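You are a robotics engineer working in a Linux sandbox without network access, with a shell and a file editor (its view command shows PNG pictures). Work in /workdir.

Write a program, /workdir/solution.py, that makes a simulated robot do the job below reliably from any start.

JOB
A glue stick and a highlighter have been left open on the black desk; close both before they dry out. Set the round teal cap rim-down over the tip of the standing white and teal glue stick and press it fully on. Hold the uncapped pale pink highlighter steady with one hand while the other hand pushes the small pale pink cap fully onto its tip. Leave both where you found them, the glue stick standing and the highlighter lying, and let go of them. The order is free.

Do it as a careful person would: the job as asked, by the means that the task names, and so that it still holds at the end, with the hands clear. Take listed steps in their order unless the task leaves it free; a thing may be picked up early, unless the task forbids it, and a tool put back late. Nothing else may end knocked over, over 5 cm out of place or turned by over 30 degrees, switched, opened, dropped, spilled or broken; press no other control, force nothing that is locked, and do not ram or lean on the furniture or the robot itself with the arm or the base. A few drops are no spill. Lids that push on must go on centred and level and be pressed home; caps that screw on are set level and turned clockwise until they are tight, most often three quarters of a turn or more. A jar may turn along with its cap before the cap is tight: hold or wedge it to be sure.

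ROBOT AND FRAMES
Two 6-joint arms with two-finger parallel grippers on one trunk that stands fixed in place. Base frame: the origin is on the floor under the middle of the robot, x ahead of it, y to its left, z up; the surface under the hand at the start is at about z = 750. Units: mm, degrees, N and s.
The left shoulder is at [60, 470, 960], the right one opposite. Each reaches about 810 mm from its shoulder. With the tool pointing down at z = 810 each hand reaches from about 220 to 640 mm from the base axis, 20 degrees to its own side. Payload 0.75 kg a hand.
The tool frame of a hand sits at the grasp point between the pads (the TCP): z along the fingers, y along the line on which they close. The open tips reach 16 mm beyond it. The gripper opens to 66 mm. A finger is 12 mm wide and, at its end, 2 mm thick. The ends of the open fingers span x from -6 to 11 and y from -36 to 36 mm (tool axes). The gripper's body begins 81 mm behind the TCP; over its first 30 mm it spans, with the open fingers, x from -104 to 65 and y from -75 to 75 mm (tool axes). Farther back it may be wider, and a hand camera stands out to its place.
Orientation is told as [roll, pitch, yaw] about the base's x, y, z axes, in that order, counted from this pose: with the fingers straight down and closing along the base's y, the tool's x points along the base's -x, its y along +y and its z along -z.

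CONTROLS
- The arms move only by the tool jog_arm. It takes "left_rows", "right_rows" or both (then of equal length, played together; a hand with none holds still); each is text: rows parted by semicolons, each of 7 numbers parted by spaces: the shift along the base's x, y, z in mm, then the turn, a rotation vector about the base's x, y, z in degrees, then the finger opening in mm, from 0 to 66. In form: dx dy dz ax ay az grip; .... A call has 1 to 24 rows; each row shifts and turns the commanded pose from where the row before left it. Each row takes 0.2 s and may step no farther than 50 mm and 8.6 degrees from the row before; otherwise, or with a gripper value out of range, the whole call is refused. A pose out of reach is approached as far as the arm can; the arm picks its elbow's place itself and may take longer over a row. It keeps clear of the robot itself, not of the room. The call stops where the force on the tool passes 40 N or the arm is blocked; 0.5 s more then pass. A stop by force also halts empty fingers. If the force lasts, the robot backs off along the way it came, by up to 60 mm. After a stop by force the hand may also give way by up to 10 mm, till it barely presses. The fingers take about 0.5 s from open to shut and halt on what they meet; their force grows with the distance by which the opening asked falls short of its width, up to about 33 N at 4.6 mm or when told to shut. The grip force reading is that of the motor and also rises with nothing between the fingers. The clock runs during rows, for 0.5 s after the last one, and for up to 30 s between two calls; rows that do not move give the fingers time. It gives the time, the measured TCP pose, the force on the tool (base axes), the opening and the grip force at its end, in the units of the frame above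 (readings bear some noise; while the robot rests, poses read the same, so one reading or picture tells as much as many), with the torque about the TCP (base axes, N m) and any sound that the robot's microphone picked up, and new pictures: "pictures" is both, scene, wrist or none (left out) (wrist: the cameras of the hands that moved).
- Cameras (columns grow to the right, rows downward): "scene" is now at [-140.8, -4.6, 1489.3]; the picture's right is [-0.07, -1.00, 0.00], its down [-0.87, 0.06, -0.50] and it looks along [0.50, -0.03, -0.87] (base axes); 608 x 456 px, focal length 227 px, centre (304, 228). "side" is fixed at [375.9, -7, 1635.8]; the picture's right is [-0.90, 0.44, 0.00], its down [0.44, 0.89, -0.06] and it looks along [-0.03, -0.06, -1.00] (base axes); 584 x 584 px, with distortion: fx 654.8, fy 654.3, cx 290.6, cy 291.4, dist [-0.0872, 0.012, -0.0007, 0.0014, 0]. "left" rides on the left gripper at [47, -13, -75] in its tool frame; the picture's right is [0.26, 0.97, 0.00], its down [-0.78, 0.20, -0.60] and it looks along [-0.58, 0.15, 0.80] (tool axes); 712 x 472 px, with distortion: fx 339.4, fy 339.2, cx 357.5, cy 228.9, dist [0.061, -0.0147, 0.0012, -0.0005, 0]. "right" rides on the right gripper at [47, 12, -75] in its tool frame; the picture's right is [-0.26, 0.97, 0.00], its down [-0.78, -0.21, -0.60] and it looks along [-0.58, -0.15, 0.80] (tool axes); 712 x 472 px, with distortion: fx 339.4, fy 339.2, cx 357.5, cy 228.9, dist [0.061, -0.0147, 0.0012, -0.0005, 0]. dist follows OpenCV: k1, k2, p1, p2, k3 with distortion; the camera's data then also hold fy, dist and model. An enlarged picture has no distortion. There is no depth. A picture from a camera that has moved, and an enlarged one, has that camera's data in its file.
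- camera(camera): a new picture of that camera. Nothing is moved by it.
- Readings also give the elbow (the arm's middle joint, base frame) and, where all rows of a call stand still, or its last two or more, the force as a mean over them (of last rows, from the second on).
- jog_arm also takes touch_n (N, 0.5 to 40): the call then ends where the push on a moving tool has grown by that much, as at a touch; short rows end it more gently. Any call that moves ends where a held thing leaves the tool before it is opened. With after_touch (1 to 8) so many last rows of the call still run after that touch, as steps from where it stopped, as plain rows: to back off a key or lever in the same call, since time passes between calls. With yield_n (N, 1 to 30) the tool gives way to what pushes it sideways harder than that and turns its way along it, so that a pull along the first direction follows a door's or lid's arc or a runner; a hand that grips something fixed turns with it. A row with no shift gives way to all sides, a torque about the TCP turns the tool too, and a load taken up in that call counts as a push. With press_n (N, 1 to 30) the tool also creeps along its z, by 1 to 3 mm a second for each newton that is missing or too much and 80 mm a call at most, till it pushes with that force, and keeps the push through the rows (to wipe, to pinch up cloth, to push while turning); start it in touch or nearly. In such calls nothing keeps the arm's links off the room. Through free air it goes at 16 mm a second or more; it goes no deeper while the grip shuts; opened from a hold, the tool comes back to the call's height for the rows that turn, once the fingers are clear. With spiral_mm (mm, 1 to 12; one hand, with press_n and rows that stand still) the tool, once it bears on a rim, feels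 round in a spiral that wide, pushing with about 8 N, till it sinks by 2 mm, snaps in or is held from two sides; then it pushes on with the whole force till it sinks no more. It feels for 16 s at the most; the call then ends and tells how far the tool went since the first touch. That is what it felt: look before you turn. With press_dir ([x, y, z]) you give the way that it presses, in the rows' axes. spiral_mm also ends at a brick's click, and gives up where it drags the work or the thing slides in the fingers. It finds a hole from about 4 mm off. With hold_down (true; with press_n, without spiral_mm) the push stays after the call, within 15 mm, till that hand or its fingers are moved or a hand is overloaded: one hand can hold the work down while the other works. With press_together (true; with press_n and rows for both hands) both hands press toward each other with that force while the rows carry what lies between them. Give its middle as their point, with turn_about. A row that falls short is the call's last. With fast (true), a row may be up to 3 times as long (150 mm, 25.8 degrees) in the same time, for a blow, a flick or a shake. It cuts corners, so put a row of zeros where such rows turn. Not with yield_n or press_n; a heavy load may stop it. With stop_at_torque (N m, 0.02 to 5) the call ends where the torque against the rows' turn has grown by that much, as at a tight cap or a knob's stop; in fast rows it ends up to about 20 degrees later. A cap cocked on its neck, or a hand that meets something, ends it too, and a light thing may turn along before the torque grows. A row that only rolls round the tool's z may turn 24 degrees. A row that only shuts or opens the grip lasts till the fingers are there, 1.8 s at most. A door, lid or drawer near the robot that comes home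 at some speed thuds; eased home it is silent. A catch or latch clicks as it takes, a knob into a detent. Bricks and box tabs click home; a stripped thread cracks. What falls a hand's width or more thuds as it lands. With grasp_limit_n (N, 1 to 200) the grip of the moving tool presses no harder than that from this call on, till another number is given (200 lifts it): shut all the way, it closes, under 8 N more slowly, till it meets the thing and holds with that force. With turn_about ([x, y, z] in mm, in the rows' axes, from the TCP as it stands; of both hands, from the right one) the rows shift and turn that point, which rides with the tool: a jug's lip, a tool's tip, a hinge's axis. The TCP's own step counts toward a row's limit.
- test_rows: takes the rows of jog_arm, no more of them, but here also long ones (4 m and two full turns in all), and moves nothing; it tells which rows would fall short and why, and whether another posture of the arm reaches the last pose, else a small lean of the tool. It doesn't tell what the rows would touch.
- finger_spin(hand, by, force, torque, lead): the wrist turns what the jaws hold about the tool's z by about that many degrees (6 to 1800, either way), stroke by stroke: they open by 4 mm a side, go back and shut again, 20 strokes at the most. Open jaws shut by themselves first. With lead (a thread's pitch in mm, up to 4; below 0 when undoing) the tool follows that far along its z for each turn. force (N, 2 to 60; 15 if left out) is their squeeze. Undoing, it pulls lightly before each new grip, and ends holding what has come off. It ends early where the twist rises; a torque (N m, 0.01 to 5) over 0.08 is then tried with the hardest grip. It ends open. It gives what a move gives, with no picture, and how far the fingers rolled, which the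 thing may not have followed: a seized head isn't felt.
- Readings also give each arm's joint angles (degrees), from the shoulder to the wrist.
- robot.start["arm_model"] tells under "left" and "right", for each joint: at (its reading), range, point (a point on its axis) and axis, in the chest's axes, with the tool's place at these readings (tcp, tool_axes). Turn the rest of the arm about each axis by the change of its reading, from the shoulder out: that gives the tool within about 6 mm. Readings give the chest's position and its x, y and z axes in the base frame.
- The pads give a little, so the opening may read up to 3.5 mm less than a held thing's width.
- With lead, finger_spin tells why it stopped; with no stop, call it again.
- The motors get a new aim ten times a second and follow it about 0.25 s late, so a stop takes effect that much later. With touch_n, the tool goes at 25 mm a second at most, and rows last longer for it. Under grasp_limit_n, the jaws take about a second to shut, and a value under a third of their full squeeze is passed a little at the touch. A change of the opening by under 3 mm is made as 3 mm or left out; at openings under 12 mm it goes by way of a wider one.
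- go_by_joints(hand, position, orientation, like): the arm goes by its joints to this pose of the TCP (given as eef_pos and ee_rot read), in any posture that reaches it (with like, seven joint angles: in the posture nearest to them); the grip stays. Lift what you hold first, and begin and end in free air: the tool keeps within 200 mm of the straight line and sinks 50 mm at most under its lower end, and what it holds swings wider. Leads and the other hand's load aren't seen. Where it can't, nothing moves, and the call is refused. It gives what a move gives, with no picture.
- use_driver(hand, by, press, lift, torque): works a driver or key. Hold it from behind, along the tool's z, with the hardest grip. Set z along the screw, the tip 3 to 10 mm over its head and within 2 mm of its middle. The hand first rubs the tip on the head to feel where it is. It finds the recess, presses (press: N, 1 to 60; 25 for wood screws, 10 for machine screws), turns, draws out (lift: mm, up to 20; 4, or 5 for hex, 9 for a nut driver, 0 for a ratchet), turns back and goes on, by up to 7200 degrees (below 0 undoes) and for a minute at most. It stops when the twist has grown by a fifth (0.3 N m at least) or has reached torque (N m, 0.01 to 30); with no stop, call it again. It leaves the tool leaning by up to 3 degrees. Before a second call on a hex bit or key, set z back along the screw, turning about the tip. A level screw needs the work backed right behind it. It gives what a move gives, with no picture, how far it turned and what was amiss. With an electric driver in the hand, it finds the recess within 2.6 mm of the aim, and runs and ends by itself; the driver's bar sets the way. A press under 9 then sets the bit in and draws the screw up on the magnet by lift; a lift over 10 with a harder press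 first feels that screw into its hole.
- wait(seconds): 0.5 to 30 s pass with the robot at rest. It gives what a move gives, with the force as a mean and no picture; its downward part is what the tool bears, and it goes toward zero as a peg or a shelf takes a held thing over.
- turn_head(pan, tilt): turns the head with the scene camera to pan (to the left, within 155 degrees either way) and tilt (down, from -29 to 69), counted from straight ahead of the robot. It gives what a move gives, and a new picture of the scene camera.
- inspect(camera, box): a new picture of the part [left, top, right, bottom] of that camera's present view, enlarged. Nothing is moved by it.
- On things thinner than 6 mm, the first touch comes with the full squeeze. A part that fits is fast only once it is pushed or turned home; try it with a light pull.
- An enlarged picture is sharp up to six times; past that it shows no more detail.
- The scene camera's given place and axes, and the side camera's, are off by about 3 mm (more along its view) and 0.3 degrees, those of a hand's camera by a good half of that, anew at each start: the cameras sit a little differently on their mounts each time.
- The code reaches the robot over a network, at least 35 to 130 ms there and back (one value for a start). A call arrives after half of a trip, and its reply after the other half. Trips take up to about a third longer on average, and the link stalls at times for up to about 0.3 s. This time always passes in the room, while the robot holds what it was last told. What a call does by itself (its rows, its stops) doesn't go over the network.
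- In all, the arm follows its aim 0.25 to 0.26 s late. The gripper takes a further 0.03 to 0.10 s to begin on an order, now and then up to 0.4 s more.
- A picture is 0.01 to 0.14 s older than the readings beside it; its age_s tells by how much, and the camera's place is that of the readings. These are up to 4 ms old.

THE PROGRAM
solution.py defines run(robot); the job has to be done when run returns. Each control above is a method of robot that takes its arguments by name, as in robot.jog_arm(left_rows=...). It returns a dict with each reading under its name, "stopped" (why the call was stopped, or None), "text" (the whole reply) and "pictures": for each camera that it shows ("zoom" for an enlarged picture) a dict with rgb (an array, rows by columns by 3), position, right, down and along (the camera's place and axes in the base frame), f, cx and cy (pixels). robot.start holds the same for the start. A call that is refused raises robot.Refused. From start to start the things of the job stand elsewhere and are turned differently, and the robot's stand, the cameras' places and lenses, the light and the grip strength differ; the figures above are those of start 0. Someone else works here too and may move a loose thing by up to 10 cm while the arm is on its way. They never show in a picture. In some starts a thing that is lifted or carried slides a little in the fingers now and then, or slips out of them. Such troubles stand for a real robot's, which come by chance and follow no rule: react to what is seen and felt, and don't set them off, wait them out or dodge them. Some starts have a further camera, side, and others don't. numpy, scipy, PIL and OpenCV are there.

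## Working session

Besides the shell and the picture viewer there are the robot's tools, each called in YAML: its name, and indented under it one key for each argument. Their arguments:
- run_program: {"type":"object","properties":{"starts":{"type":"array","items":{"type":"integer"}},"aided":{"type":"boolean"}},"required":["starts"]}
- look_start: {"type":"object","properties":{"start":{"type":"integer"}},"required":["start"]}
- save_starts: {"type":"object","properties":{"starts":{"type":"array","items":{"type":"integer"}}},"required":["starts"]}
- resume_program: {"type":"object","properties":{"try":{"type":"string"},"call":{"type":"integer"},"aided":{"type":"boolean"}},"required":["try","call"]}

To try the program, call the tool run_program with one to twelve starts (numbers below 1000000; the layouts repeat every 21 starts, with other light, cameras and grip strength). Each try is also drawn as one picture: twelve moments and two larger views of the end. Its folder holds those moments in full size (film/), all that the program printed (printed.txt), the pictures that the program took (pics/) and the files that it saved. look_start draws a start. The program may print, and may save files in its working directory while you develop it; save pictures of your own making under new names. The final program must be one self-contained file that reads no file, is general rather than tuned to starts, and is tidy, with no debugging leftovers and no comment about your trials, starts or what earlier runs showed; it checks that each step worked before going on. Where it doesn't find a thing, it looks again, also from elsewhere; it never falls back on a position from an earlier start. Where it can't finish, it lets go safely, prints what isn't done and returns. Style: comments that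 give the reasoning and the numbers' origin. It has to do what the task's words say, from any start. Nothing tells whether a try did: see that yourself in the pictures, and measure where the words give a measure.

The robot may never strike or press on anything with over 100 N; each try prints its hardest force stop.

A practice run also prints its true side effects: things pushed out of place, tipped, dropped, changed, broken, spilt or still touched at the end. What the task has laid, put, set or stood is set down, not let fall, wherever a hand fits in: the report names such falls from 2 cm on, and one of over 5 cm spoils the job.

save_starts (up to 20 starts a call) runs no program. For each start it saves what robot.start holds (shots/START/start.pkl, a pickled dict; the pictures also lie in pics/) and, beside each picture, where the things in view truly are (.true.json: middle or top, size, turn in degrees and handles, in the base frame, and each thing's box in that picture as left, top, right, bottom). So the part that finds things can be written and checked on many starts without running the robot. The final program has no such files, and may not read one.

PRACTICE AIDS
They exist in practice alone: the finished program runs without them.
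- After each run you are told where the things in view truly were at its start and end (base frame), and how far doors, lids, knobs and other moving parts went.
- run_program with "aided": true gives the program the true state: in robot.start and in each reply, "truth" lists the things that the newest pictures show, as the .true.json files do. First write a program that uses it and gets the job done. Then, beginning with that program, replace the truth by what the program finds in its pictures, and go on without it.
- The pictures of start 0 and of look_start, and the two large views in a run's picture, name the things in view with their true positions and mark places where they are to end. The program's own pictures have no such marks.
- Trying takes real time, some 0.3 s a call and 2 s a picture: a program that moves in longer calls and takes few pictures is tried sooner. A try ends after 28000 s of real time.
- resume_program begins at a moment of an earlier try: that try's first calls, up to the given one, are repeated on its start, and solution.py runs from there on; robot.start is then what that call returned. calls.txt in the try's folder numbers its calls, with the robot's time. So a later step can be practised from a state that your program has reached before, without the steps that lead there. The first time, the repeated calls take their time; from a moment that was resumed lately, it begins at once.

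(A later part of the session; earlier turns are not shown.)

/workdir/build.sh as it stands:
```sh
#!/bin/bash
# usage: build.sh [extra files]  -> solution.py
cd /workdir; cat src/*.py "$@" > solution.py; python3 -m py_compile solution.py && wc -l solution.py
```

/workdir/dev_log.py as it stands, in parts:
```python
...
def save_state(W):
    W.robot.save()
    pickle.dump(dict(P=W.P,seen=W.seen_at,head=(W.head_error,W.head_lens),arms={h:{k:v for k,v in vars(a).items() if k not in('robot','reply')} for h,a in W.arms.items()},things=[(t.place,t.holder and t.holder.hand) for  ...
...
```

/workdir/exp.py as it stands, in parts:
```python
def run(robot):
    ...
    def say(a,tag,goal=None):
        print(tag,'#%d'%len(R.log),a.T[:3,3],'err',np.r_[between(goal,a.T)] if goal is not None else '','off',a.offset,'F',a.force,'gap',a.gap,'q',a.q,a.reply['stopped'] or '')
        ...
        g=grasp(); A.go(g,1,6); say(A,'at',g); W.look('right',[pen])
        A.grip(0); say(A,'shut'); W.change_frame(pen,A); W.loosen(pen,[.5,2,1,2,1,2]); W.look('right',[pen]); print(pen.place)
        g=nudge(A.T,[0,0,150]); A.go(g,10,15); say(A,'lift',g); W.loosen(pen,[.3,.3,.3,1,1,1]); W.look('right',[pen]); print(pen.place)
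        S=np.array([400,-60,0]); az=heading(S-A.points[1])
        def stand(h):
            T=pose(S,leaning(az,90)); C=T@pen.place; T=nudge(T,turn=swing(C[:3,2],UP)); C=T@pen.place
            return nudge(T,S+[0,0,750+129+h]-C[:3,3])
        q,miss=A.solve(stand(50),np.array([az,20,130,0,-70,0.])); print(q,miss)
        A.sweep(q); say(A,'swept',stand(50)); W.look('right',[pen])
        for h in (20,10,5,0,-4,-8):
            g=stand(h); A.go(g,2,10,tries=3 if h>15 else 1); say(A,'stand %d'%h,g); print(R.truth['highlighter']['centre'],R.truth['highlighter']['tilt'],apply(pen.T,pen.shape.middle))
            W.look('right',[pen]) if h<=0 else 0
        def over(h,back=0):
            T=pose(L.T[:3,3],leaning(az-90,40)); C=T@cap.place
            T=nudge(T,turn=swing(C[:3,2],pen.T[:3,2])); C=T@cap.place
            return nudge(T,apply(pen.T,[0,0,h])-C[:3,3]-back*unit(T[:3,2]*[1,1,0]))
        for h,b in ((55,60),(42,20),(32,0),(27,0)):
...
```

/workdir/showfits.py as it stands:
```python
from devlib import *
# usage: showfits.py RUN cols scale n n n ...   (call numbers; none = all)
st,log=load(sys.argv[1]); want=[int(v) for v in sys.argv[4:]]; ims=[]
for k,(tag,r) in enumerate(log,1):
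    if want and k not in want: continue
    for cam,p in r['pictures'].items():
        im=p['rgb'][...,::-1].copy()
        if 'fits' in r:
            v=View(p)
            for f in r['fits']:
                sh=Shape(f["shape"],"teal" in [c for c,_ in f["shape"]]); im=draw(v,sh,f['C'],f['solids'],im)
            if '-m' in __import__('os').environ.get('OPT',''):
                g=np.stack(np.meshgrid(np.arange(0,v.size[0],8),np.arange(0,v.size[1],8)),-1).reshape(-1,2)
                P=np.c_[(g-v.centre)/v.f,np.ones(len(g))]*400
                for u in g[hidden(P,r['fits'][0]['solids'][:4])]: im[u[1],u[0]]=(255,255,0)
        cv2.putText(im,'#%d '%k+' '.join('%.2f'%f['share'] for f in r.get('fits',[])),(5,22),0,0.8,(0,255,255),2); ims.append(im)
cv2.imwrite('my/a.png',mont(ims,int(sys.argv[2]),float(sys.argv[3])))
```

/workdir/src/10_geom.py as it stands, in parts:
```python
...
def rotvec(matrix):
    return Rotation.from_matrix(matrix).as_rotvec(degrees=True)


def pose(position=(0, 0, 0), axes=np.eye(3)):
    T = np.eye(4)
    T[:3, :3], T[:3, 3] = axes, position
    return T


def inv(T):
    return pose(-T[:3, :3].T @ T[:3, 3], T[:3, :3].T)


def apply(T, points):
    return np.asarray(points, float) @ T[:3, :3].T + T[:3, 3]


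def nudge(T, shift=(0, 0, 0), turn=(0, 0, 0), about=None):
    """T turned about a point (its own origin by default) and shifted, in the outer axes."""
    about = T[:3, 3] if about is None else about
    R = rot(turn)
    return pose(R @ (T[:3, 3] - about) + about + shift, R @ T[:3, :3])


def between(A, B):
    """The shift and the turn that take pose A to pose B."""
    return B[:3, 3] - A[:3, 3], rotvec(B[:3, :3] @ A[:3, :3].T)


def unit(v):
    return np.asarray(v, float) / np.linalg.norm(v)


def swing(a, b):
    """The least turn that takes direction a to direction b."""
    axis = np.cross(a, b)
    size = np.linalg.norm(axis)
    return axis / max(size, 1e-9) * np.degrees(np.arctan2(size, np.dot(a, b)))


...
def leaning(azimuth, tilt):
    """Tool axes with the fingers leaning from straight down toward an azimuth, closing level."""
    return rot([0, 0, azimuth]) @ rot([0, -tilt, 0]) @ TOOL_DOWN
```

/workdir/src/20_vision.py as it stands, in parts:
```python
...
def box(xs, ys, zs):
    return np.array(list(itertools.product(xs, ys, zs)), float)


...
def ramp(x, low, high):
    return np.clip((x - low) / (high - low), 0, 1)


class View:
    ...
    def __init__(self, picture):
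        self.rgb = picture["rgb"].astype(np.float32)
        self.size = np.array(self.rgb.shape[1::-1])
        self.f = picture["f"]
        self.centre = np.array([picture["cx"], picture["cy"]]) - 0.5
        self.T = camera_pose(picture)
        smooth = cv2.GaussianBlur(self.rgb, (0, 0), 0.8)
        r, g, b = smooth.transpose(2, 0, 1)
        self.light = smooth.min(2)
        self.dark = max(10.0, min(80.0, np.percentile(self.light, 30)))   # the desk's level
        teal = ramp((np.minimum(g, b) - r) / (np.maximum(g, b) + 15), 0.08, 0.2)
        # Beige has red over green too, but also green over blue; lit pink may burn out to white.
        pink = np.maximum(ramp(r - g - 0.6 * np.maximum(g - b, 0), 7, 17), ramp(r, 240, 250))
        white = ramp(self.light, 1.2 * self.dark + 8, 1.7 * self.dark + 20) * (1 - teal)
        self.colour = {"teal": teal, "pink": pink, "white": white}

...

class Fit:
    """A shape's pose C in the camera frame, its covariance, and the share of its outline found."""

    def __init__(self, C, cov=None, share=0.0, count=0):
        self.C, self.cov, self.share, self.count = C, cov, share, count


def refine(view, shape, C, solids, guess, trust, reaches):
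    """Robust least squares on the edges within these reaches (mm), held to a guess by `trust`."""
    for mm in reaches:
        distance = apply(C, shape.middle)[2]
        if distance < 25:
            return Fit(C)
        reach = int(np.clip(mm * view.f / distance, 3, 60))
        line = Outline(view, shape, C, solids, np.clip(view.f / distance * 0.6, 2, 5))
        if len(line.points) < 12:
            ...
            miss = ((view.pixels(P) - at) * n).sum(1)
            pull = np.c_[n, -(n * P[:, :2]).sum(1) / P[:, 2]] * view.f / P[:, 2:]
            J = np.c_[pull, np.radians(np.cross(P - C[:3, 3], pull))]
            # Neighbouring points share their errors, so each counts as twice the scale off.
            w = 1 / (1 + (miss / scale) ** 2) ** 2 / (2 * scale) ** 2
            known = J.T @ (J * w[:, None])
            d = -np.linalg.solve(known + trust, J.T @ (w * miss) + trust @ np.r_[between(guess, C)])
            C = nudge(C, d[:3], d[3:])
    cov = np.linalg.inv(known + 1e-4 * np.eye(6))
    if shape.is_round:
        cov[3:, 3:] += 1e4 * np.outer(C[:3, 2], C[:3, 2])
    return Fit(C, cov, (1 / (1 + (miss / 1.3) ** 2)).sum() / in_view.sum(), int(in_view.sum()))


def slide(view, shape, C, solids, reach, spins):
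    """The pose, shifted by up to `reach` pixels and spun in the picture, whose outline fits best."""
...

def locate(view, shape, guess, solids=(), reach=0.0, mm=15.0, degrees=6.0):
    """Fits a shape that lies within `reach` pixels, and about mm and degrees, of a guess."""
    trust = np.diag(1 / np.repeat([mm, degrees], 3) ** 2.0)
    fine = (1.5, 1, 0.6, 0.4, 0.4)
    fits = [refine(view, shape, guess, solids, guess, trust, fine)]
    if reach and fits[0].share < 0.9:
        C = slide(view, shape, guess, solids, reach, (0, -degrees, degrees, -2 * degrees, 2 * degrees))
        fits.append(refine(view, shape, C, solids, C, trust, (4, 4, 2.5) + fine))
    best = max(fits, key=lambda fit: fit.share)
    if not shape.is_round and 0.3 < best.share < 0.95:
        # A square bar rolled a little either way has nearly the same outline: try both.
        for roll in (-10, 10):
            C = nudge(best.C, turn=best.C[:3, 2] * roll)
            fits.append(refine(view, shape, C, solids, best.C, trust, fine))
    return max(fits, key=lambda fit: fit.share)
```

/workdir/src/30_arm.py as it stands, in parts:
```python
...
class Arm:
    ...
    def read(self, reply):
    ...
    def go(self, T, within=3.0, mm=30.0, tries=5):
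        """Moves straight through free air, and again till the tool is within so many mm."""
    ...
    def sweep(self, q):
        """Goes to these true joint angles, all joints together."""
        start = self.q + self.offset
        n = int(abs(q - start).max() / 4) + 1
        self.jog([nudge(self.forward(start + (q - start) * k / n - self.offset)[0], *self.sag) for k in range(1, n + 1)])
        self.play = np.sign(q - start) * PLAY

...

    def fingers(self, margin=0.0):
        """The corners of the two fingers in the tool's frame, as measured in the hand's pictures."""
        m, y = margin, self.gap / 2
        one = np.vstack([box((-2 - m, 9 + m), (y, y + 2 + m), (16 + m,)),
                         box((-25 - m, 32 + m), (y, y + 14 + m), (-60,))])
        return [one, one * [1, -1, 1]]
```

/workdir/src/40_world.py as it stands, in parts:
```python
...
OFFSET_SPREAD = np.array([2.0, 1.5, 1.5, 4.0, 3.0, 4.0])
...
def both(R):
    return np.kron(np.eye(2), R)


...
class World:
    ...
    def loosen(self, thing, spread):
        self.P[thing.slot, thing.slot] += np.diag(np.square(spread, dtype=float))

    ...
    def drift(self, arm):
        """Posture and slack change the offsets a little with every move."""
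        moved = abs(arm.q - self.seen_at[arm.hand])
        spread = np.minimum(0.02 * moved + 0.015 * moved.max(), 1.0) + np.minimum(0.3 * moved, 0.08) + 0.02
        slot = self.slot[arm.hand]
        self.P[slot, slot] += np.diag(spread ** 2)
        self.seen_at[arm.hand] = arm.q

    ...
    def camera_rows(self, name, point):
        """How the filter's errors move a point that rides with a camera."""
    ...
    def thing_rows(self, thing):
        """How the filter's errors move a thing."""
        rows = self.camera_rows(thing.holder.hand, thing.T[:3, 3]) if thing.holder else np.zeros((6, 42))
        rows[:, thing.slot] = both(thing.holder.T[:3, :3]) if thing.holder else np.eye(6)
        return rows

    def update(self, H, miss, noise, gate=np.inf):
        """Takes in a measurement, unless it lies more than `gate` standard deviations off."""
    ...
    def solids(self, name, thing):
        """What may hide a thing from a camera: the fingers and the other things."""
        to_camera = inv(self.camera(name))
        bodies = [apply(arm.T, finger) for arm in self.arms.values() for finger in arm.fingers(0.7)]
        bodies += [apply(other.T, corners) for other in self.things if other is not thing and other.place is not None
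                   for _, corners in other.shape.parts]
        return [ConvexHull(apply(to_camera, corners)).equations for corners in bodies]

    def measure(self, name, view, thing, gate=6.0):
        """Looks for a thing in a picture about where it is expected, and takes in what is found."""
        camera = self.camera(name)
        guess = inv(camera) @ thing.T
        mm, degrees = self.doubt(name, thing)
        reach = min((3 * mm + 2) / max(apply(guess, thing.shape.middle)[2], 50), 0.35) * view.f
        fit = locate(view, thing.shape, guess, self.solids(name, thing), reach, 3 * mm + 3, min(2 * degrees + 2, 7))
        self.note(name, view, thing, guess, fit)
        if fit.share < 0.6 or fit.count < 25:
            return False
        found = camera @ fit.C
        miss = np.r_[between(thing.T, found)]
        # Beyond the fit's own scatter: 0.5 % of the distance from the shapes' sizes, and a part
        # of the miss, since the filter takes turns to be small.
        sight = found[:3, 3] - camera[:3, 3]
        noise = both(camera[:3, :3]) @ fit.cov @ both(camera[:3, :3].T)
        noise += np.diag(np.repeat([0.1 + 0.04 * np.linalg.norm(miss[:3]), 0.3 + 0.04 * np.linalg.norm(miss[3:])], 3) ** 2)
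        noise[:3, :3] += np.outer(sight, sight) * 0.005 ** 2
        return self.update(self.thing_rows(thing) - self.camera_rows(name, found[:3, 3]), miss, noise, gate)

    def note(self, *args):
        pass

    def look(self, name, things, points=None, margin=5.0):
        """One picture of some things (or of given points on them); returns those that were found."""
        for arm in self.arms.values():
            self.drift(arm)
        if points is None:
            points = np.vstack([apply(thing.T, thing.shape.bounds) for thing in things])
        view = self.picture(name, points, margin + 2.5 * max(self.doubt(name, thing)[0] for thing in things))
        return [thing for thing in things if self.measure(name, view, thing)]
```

View /workdir/my/a.png

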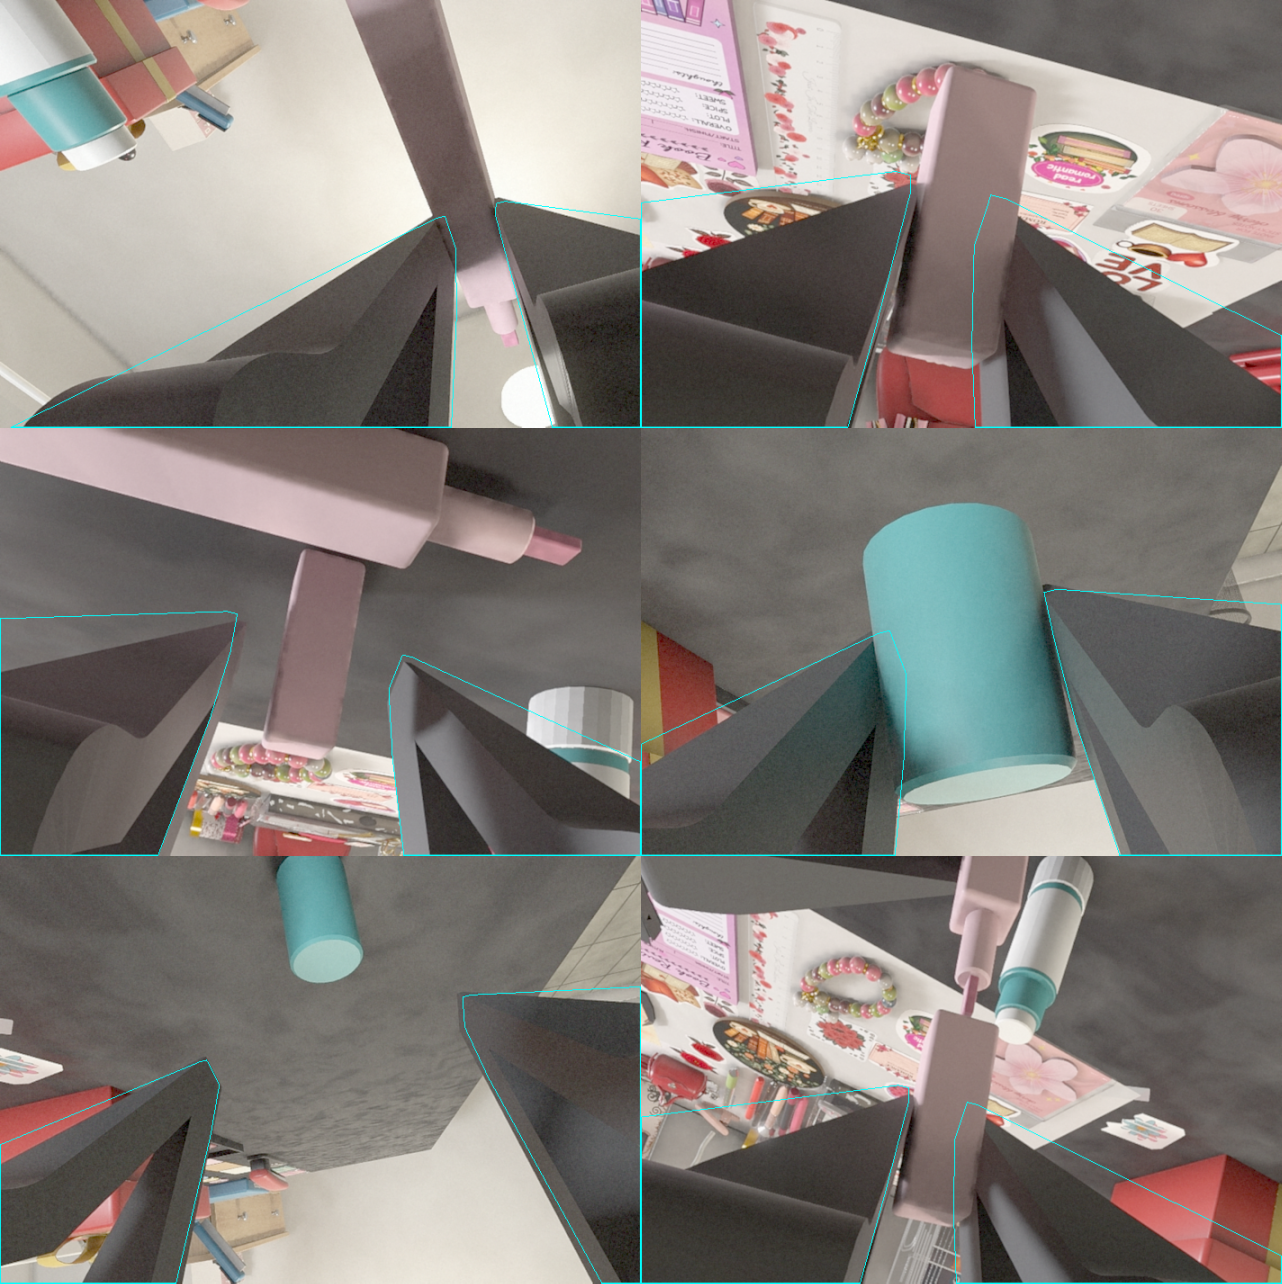

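```bash
cd /workdir && python3 - <<'EOF'
s=open('src/30_arm.py').read()
a=s.index('    def fingers(self')
s=s[:a]+'''    def fingers(self, gap=None):
        """The corners of the two toed-in fingers in the tool's frame, measured in its pictures."""
        y = (self.gap if gap is None else gap) / 2
        one = np.vstack([box((-1, 7), (y, y + 2), (16,)), box((-6, 12), (y + 0.6, y + 6), (0,)),
                         box((-24, 30), (y + 6, y + 30), (-60,))])
        return [one, one * [1, -1, 1]]
'''
open('src/30_arm.py','w').write(s)

s=open('src/20_vision.py').read()
a=s.index('class Fit:'); b=s.index('def refine(')
s=s[:a]+'''class Fit:
    """A shape's pose C in the camera frame, and the share of its `count` outline points found.

    `cov` is what the picture alone leaves open, and `rest` the step by which it would go on.
    """

    def __init__(self, C, share=0.0, count=0, cov=None, rest=None):
        self.C, self.share, self.count, self.cov, self.rest = C, share, count, cov, rest


'''+s[b:]
s=s.replace('''    cov = np.linalg.inv(known + 1e-4 * np.eye(6))
    if shape.is_round:
        cov[3:, 3:] += 1e4 * np.outer(C[:3, 2], C[:3, 2])
    return Fit(C, cov, (1 / (1 + (miss / 1.3) ** 2)).sum() / in_view.sum(), int(in_view.sum()))''',
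'''    cov = np.linalg.inv(known + 1e-4 * np.eye(6))
    rest = -cov @ J.T @ (w * miss) - d
    if shape.is_round:
        cov[3:, 3:] += 1e4 * np.outer(C[:3, 2], C[:3, 2])
    return Fit(C, (1 / (1 + (miss / 1.3) ** 2)).sum() / in_view.sum(), int(in_view.sum()), cov, rest)''')
a=s.index('def locate(')
s=s[:a]+'''def locate(view, shape, guess, spread, solids):
    """Fits a shape to a picture, from a guess at its pose whose covariance is `spread`."""
    trust = np.linalg.inv(4 * spread + np.eye(6))
    mm, degrees = (np.sqrt(np.linalg.eigvalsh(M)[-1]) for M in (spread[:3, :3], spread[3:5, 3:5]))
    fine = (1.5, 1, 0.6, 0.4, 0.4)
    fits = [refine(view, shape, guess, solids, guess, trust, fine)]
    if fits[0].share < 0.9:
        reach = min((3 * mm + 2) / max(apply(guess, shape.middle)[2], 50), 0.35) * view.f
        C = slide(view, shape, guess, solids, reach, min(degrees + 2, 6) * np.array([0, -1, 1, -2, 2]))
        fits.append(refine(view, shape, C, solids, guess, trust, (4, 4, 2.5) * (mm > 2) + fine))
    best = max(fits, key=lambda fit: fit.share)
    if not shape.is_round and 0.3 < best.share < 0.95:
        # A square bar rolled a little either way has nearly the same outline: try both.
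        for roll in (-10, 10):
            fits.append(refine(view, shape, nudge(best.C, turn=best.C[:3, 2] * roll), solids, guess, trust, fine))
    return max(fits, key=lambda fit: fit.share)
'''
s=s.replace("(4, 4, 2.5) * (mm > 2)","(4, 4, 2.5) * int(mm > 2)")
s=s.replace("ramp(r - g - 0.6 * np.maximum(g - b, 0), 7, 17)","ramp(r - g - 0.6 * np.maximum(g - b, 0), 4 + 0.015 * r, 10 + 0.035 * r)")
open('src/20_vision.py','w').write(s)

s=open('src/40_world.py').read()
s=s.replace("""        spread = np.minimum(0.02 * moved + 0.015 * moved.max(), 1.0) + np.minimum(0.3 * moved, 0.08) + 0.02
""","""        spread = OFFSET_SPREAD * min(moved.max() / 120, 0.8) + np.minimum(0.3 * moved, 0.08) + 0.02
""")
s=s.replace("arm.fingers(0.7)","arm.fingers(arm.gap + 1)")
a=s.index('    def measure('); b=s.index('    def note(')
s=s[:a]+'''    def measure(self, name, view, thing, gate=6.0):
        """Looks for a thing in a picture about where it is expected, and takes in what is found."""
        camera = self.camera(name)
        guess = inv(camera) @ thing.T
        H = both(camera[:3, :3].T) @ (self.thing_rows(thing) - self.camera_rows(name, thing.T[:3, 3]))
        fit = locate(view, thing.shape, guess, H @ self.P @ H.T, self.solids(name, thing))
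        self.note(name, view, thing, guess, fit)
        if fit.share < 0.6 or fit.count < 25:
            return False
        miss = np.r_[between(guess, fit.C)]
        # Beyond the fit's own scatter: 0.4 % of the distance from the shapes' sizes, and a part
        # of the miss, since the filter takes turns to be small.
        extra = np.repeat([0.1, 0.3] + 0.04 * np.linalg.norm(miss.reshape(2, 3), axis=1), 3)
        noise = fit.cov + np.diag(extra ** 2)
        noise[:3, :3] += np.outer(fit.C[:3, 3], fit.C[:3, 3]) * 0.004 ** 2
        return self.update(H, miss + fit.rest, noise, gate)

'''+s[b:]
s=s.replace('''        for arm in self.arms.values():
            self.drift(arm)
        if points''','''        latest = max((arm.reply for arm in self.arms.values()), key=lambda reply: reply["clock"])
        for arm in self.arms.values():
            arm.read(latest)
            self.drift(arm)
        if points''')
open('src/40_world.py','w').write(s)
s=open('exp.py').read()
a=s.index("        A.sweep(q)")
s=s[:a]+'''        A.sweep(q); say(A,'swept',stand(50)); W.look('right',[pen]); W.look('scene',[pen])
        def over(h,back=0):
            T=pose(L.T[:3,3],leaning(az-90,40)); C=T@cap.place
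            T=nudge(T,turn=swing(C[:3,2],pen.T[:3,2])); C=T@cap.place
            return nudge(T,apply(pen.T,[0,0,h])-C[:3,3]-back*unit(T[:3,2]*[1,1,0]))
        for h in (20,10,5,1,-3):
            g=stand(h); A.go(g,2,10,tries=3 if h>15 else 1); say(A,'stand %d'%h,g); print(R.truth['highlighter']['centre'],R.truth['highlighter']['tilt'],apply(pen.T,pen.shape.middle))
            W.look('scene',[pen]) if h in (20,-3) else 0
        def look(cam):
            W.loosen(pen,[.1,.1,.1,.1,.3,.1])
            W.look(cam,[pen,cap],np.vstack([apply(pen.T,box((-6,6),(-6,6),(-15,22))),apply(cap.T,cap.shape.bounds)]))
            print('REL',cam,apply(inv(pen.T),cap.T[:3,3]),rotvec((inv(pen.T)@cap.T)[:3,:3]))
        for h,b in ((45,60),(40,20),(32,0),(27,0)):
            g=over(h,b); L.go(g,0.7,30 if b>50 else 8); say(L,'over',g); look('left')
            if b==0: look('right')
    finally: save_state(W)
'''
open('exp.py','w').write(s)
EOF
./build.sh dev_log.py exp.py
```

```text
730 solution.py
```

run_program:
  starts: [0]
  aided: true

```text
start 0: the program ran to its end; ended at 79 s after 83 calls; force stops 0; side effects: highlighter was pushed out of place; highlighter is still touched; highlighter/cap is still touched; picture: runs/015_start0/film.png
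truly, at the start (base frame, mm): glue stick middle [494.0, -74.0, 791.0], turned 92.0 degrees; highlighter middle [364.0, -116.0, 756.0], turned -45.0 degrees; glue stick cap middle [523.0, 42.0, 767.0], turned -135.0 degrees; highlighter cap middle [417.0, -106.0, 768.0], turned -135.0 degrees; review notepad middle [478.0, -340.0, 752.0], turned -134.0 degrees; bead bracelet middle [556.0, -236.0, 755.0], turned -135.0 degrees; chilli sticker sheet middle [402.0, -430.0, 750.0], its own corners [[381.0, -324.0, 750.0], [295.0, -413.0, 751.0], [424.0, -537.0, 750.0], [510.0, -448.0, 750.0]], 100% lying open; flower ruler middle [548.0, -302.0, 751.0], turned -134.0 degrees
truly, at the end (base frame, mm): glue stick middle [494.0, -74.0, 791.0], turned 92.0 degrees; highlighter middle [408.0, -59.0, 826.0], turned -40.0 degrees; highlighter cap middle [409.0, -57.0, 919.0], turned -128.0 degrees; glue stick cap middle [523.0, 42.0, 767.0], turned -135.0 degrees; bead bracelet middle [556.0, -236.0, 755.0], turned -135.0 degrees; reading sticker middle [610.0, -194.0, 750.0], turned -135.0 degrees; blossom note pack middle [662.0, -140.0, 751.0], turned -135.0 degrees; flower ruler middle [548.0, -302.0, 751.0], turned -134.0 degrees; review notepad middle [478.0, -340.0, 752.0], turned -134.0 degrees; bouquet sticker middle [608.0, -277.0, 750.0], turned -135.0 degrees; library card sticker middle [648.0, -239.0, 750.0], turned -135.0 degrees; torn sticker middle [719.0, -51.0, 750.0], turned -123.0 degrees; coffee sticker middle [705.0, -181.0, 751.0], turned -135.0 degrees; potion sticker middle [702.0, -256.0, 750.0], turned -135.0 degrees; dark rose sticker middle [576.0, -384.0, 750.0], turned -135.0 degrees; chilli sticker sheet middle [402.0, -430.0, 750.0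], its own corners [[381.0, -324.0, 750.0], [295.0, -413.0, 751.0], [424.0, -537.0, 750.0], [510.0, -448.0, 750.0]], 100% lying open
  5.  ] [ 0.6   1.94 -2.07] doubt [20.95  4.15] sd [ 2.87 17.34 45.98 12.75 24.32  5.76]
   #63 l pink cap    share 0.82 n 129 miss [ 0.3  -2.61  1.52] [-0.6   0.66 -0.72] doubt [0.46 1.35] sd [0.2  0.57 0.53 7.53 1.17 0.8 ]
REL left [-9.31 64.81 49.43] [ -2.1    0.7  178.46]
over #68 [382.49 -44.73 955.9 ] err [ 0.44  0.83 -1.86  0.09 -0.12 -0.05] off [ 3.05 -0.78  1.2  -5.43 -2.5  -2.81] F [ 10.5 -18.2   0.9] gap 10.8 q [ 60.02  30.54  74.85 -19.61  42.44  39.95] 
   #69 l highlighter share 0.83 n 111 miss [-0.49 -2.93  5.03] [-0.78 -1.02 -0.14] doubt [7.39 2.54] sd [0.14 1.11 2.6  2.03 1.87 0.64]
   #69 l pink cap    share 0.84 n 129 miss [ 0.35 -2.65  1.74] [-1.15  0.48 -0.56] doubt [0.46 1.35] sd [0.14 0.44 0.36 5.31 0.83 0.59]
REL left [-0.99 25.12 40.38] [   0.3     0.63 -178.47]
over #74 [399.4  -57.92 946.17] err [-0.67  0.53 -1.9   0.31  0.12 -0.1 ] off [ 3.08 -1.03  0.98 -5.01 -1.65 -3.21] F [-1.9  3.9 -7.9] gap 10.8 q [ 58.91  35.45  68.79 -18.06  42.87  37.57] 
   #75 l highlighter share 0.85 n 119 miss [-0.83  0.19  0.98] [ 0.13  0.12 -0.09] doubt [3.27 1.55] sd [0.11 0.68 1.5  1.3  1.41 0.48]
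   #75 l pink cap    share 0.62 n 131 miss [ 0.46 -2.84 -0.06] [-1.41  0.71  0.27] doubt [0.46 1.34] sd [0.16 0.43 0.44 5.16 0.85 0.64]
REL left [ 0.5   4.14 29.03] [   0.2     0.26 -178.49]
   #76 r highlighter share 0.67 n 102 miss [-0.07 -0.34  1.24] [0.45 0.1  0.14] doubt [1.03 0.9 ] sd [0.11 0.19 1.51 0.99 1.31 0.86]
   #76 r pink cap    share 0.81 n 48 miss [ 0.2  -4.71  0.26] [ 1.24  1.74 -3.5 ] doubt [1.67 1.54] sd [ 1.99  4.59 25.08 16.97  5.56  2.41]
REL right [ 0.37  3.54 30.73] [   0.35    0.3  -178.51]
over #81 [402.63 -59.01 942.11] err [ 0.24  0.81 -0.04  0.03  0.19  0.03] off [ 3.01 -1.04  1.05 -4.99 -1.71 -3.28] F [ 12.7 -21.   -0.5] gap 10.8 q [ 58.67  36.17  68.3  -17.79  42.47  37.55] 
   #82 l highlighter share 0.87 n 124 miss [-0.39 -0.44  0.47] [-0.01  0.04 -0.03] doubt [1.84 1.08] sd [0.1  0.6  1.36 1.22 1.3  0.43]
   #82 l pink cap    share 0.64 n 131 miss [ 0.47 -2.92  0.1 ] [-1.25  0.68  0.08] doubt [0.46 1.34] sd [0.14 0.4  0.4  4.82 0.77 0.56]
REL left [ 0.75  1.18 25.37] [  -0.3     0.47 -178.44]
   #83 r highlighter share 0.65 n 103 miss [-0.   -0.11  1.12] [ 0.25 -0.14 -0.18] doubt [0.96 0.81] sd [0.1  0.18 1.45 1.29 1.27 0.8 ]
   #83 r pink cap    share 0.24 n 52 miss [ 0.15 -0.76  0.  ] [ 0.09 -0.57 -0.44] doubt [1.36 1.48] sd [ 3.81 15.38 78.61 45.58 10.67 12.91]
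REL right [ 0.93  0.61 27.29] [  -0.15    0.48 -178.35]
```

```bash
cd /workdir && cut -c1-190 runs/015_start0/printed.txt | grep -v "^ \[" | sed -n '24,44p'; python3 showfits.py 015_start0 4 0.5 $(grep -o "^   #[0-9]*" runs/015_start0/printed.txt | tr -d ' #' | uniq | tail -12)
```

```text
at #39 [391.3  -92.38 767.31] err [-0.03  0.16 -0.89  0.14 -0.04 -0.19] off [-0.3   0.   -0.36 -0.21  1.25  0.24] F [ 8.8  9.8 -4.2] gap 32.0 q [49.02 44.3  79.69  0.29 55.02  3.71] 
   #40 r highlighter share 0.98 n 226 miss [0.23 0.41 0.6 ] [-0.13  0.37  0.36] doubt [1.74 0.92] sd [0.13 0.2  1.64 0.53 1.38 0.93]
shut #41 [390.99 -92.2  767.32] err  off [-0.24 -0.   -0.36 -0.4   1.39  0.35] F [5.8 6.5 0.2] gap 10.8 q [49.07 44.26 79.78  0.28 54.78  3.76] 
   #42 r highlighter share 0.94 n 191 miss [-0.4   0.08  0.36] [ 0.16 -0.45  0.49] doubt [2.77 2.13] sd [0.12 0.21 1.73 0.57 1.57 1.05]
[[  0.01  -0.01  -1.   -16.99]
lift #43 [390.43 -90.02 912.45] err [-0.75  2.97 -5.29 -0.27  0.42  0.01] off [-0.23 -0.02 -0.32 -0.43  1.36  0.36] F [-0.9 -0.5 -9.3] gap 10.8 q [49.25 32.78 70.67  0.37 75.86  3.91] 
   #44 r highlighter share 0.94 n 202 miss [ 0.08  0.55 -0.99] [-4.19  0.79  0.24] doubt [1.47 1.53] sd [0.11 0.19 1.52 0.55 1.48 0.84]
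[[ -0.05  -0.01  -1.   -17.05]
[ 50.47  28.67 126.62   0.18 -62.45  -0.44] 6.353818692465909e-05
swept #46 [394.75 -64.52 911.03] err [ 2.6   3.82 -1.45 -0.66 -0.29  0.76] off [-0.25  0.07 -0.48 -0.37  1.53  0.31] F [  8.4   9.9 -12.2] gap 10.8 q [ 50.36  29.06 126.05  -0.69 -63.07  -0.
   #47 r highlighter share 0.95 n 182 miss [ 0.04 -0.84  0.31] [ 1.85 -0.36 -0.74] doubt [1.1  1.08] sd [0.13 0.2  1.84 0.62 1.74 1.1 ]
   #48 s highlighter share 0.85 n 181 miss [ -2.1    3.35 -17.84] [ 0.31  0.65 -0.72] doubt [20.73  4.46] sd [ 0.28  4.19 15.68  1.05  2.91  5.17]
stand 20 #51 [392.58 -66.32 884.41] err [ 0.29  1.92  1.84  0.42 -0.06 -0.24] off [ 0.34 -1.1  -0.26 -0.03  3.   -0.07] F [  5.9   5.2 -13.3] gap 10.8 q [ 50.44  36.27 125.27   0.78 -71.87  
[401.0, -59.0, 842.0] 1 [400.37 -57.84 847.4 ]
   #52 s highlighter share 0.88 n 169 miss [ -0.27   3.07 -13.11] [ 0.55  0.11 -0.11] doubt [8.63 2.11] sd [ 0.45  4.51 18.96  1.28  3.05  5.56]
stand 10 #53 [389.38 -67.46 871.52] err [-2.97  0.73 -1.07 -0.06  0.03  0.51] off [ 0.74 -1.65  0.09  0.21  3.   -0.35] F [-8.1 -5.4 11. ] gap 10.8 q [ 49.9   38.91 124.93  -0.42 -73.66   0.
[400.0, -61.0, 826.0] 1 [396.93 -59.24 834.42]
stand 5 #54 [391.86 -65.89 871.  ] err [-0.49  2.29  3.41  0.61 -0.42  0.31] off [ 0.74 -1.65  0.09  0.21  3.   -0.35] F [-7.7 -7.3 12.6] gap 10.8 q [ 49.86  39.73 124.14  -0.25 -74.5    0.2
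[402.0, -60.0, 825.0] 1 [399.74 -57.27 834.05]
stand 1 #55 [392.84 -66.51 871.1 ] err [ 0.49  1.68  7.51  1.18 -0.61  0.2 ] off [ 0.74 -1.65  0.09  0.21  3.   -0.35] F [-8.7 -5.8 15.8] gap 10.8 q [ 49.72  40.1  124.    -0.29 -75.29   0.4
[403.0, -60.0, 825.0] 1 [400.86 -57.53 834.27]
```

View /workdir/my/a.png

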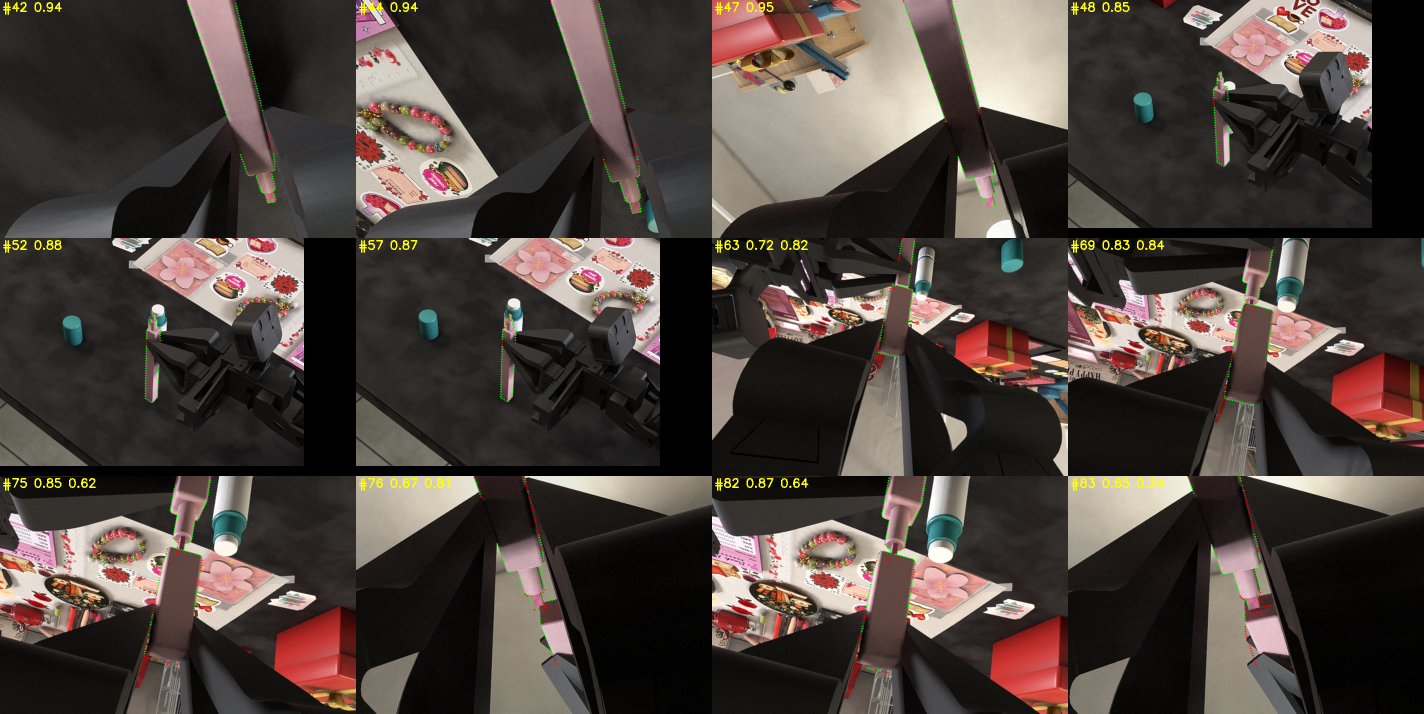

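```bash
cd /workdir && ls -la . src runs && wc -l src/*.py *.py && cat build.sh
```

```text
.:
total 168
drwxr-xr-x  9 agent agent  4096 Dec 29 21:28 .
drwxr-xr-x 22 root  root   4096 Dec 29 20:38 ..
drwxr-xr-x  2 agent agent  4096 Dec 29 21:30 __pycache__
-rwxr-xr-x  1 agent agent   161 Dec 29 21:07 build.sh
-rw-r--r--  1 agent agent  1879 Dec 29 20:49 calib0.py
-rw-r--r--  1 agent agent  3518 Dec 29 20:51 dev_base.py
-rw-r--r--  1 agent agent  2452 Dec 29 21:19 dev_log.py
-rw-r--r--  1 agent agent  1668 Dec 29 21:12 devlib.py
-rw-r--r--  1 agent agent  3156 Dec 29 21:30 exp.py
-rw-r--r--  1 agent agent   569 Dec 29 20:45 ls_truth.py
-rw-r--r--  1 agent agent   691 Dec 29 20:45 mont.py
drwxr-xr-x  2 agent agent  4096 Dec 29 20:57 my
drwxr-xr-x  2 agent agent  4096 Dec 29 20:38 pics
drwxr-xr-x 15 agent agent  4096 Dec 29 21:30 runs
drwxr-xr-x 42 agent agent  4096 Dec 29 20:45 shots
-rw-r--r--  1 agent agent  1031 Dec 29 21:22 showfits.py
-rw-r--r--  1 agent agent   586 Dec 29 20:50 showlog.py
-rw-r--r--  1 agent agent 35684 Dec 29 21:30 solution.py
drwxr-xr-x  2 agent agent  4096 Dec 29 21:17 src
drwxr-xr-x  3 agent agent  4096 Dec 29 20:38 start0
-rw-r--r--  1 agent agent  1047 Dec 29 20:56 t1.py
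-rw-r--r--  1 agent agent   834 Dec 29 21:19 t10.py
-rw-r--r--  1 agent agent   242 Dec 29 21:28 t11.py
-rw-r--r--  1 agent agent  1020 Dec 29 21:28 t12.py
-rw-r--r--  1 agent agent  2618 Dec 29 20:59 t2.py
-rw-r--r--  1 agent agent   573 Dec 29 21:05 t3.py
-rw-r--r--  1 agent agent   400 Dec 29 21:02 t4.py
-rw-r--r--  1 agent agent  1155 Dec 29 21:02 t5.py
-rw-r--r--  1 agent agent  1323 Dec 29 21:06 t6.py
-rw-r--r--  1 agent agent   467 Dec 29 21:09 t7.py
-rw-r--r--  1 agent agent   440 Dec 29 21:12 t8.py
-rw-r--r--  1 agent agent   951 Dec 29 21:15 t9.py
-rw-r--r--  1 agent agent  7999 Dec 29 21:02 vis_dev.py

runs:
total 60
drwxr-xr-x 15 agent agent 4096 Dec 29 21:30 .
drwxr-xr-x  9 agent agent 4096 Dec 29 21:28 ..
drwxr-xr-x  4 agent agent 4096 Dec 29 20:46 003_start0
drwxr-xr-x  4 agent agent 4096 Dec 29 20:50 004_start0
drwxr-xr-x  4 agent agent 4096 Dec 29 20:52 005_start0
drwxr-xr-x  4 agent agent 4096 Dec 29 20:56 006_start0
drwxr-xr-x  4 agent agent 4096 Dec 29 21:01 007_start2
drwxr-xr-x  4 agent agent 4096 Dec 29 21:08 008_start0
drwxr-xr-x  4 agent agent 4096 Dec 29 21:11 009_start0
drwxr-xr-x  4 agent agent 4096 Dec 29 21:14 010_start0
drwxr-xr-x  4 agent agent 4096 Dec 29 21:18 011_start0
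drwxr-xr-x  4 agent agent 4096 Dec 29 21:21 012_start0
drwxr-xr-x  4 agent agent 4096 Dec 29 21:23 013_start0
drwxr-xr-x  4 agent agent 4096 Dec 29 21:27 014_start0
drwxr-xr-x  4 agent agent 4096 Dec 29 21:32 015_start0

src:
total 48
drwxr-xr-x 2 agent agent  4096 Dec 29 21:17 .
drwxr-xr-x 9 agent agent  4096 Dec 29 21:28 ..
-rw-r--r-- 1 agent agent  1908 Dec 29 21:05 10_geom.py
-rw-r--r-- 1 agent agent 13543 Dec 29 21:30 20_vision.py
-rw-r--r-- 1 agent agent  6062 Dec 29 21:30 30_arm.py
-rw-r--r-- 1 agent agent  8563 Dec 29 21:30 40_world.py
    70 src/10_geom.py
   267 src/20_vision.py
   126 src/30_arm.py
   177 src/40_world.py
    34 calib0.py
    63 dev_base.py
    44 dev_log.py
    29 devlib.py
    46 exp.py
    12 ls_truth.py
    13 mont.py
    17 showfits.py
    13 showlog.py
   730 solution.py
    18 t1.py
    16 t10.py
     7 t11.py
    17 t12.py
    43 t2.py
    10 t3.py
     7 t4.py
    19 t5.py
    24 t6.py
    13 t7.py
     9 t8.py
    15 t9.py
   122 vis_dev.py
  1961 total
#!/bin/bash
# usage: build.sh [extra files]  -> solution.py
cd /workdir; cat src/*.py "$@" > solution.py; python3 -m py_compile solution.py && wc -l solution.py
```

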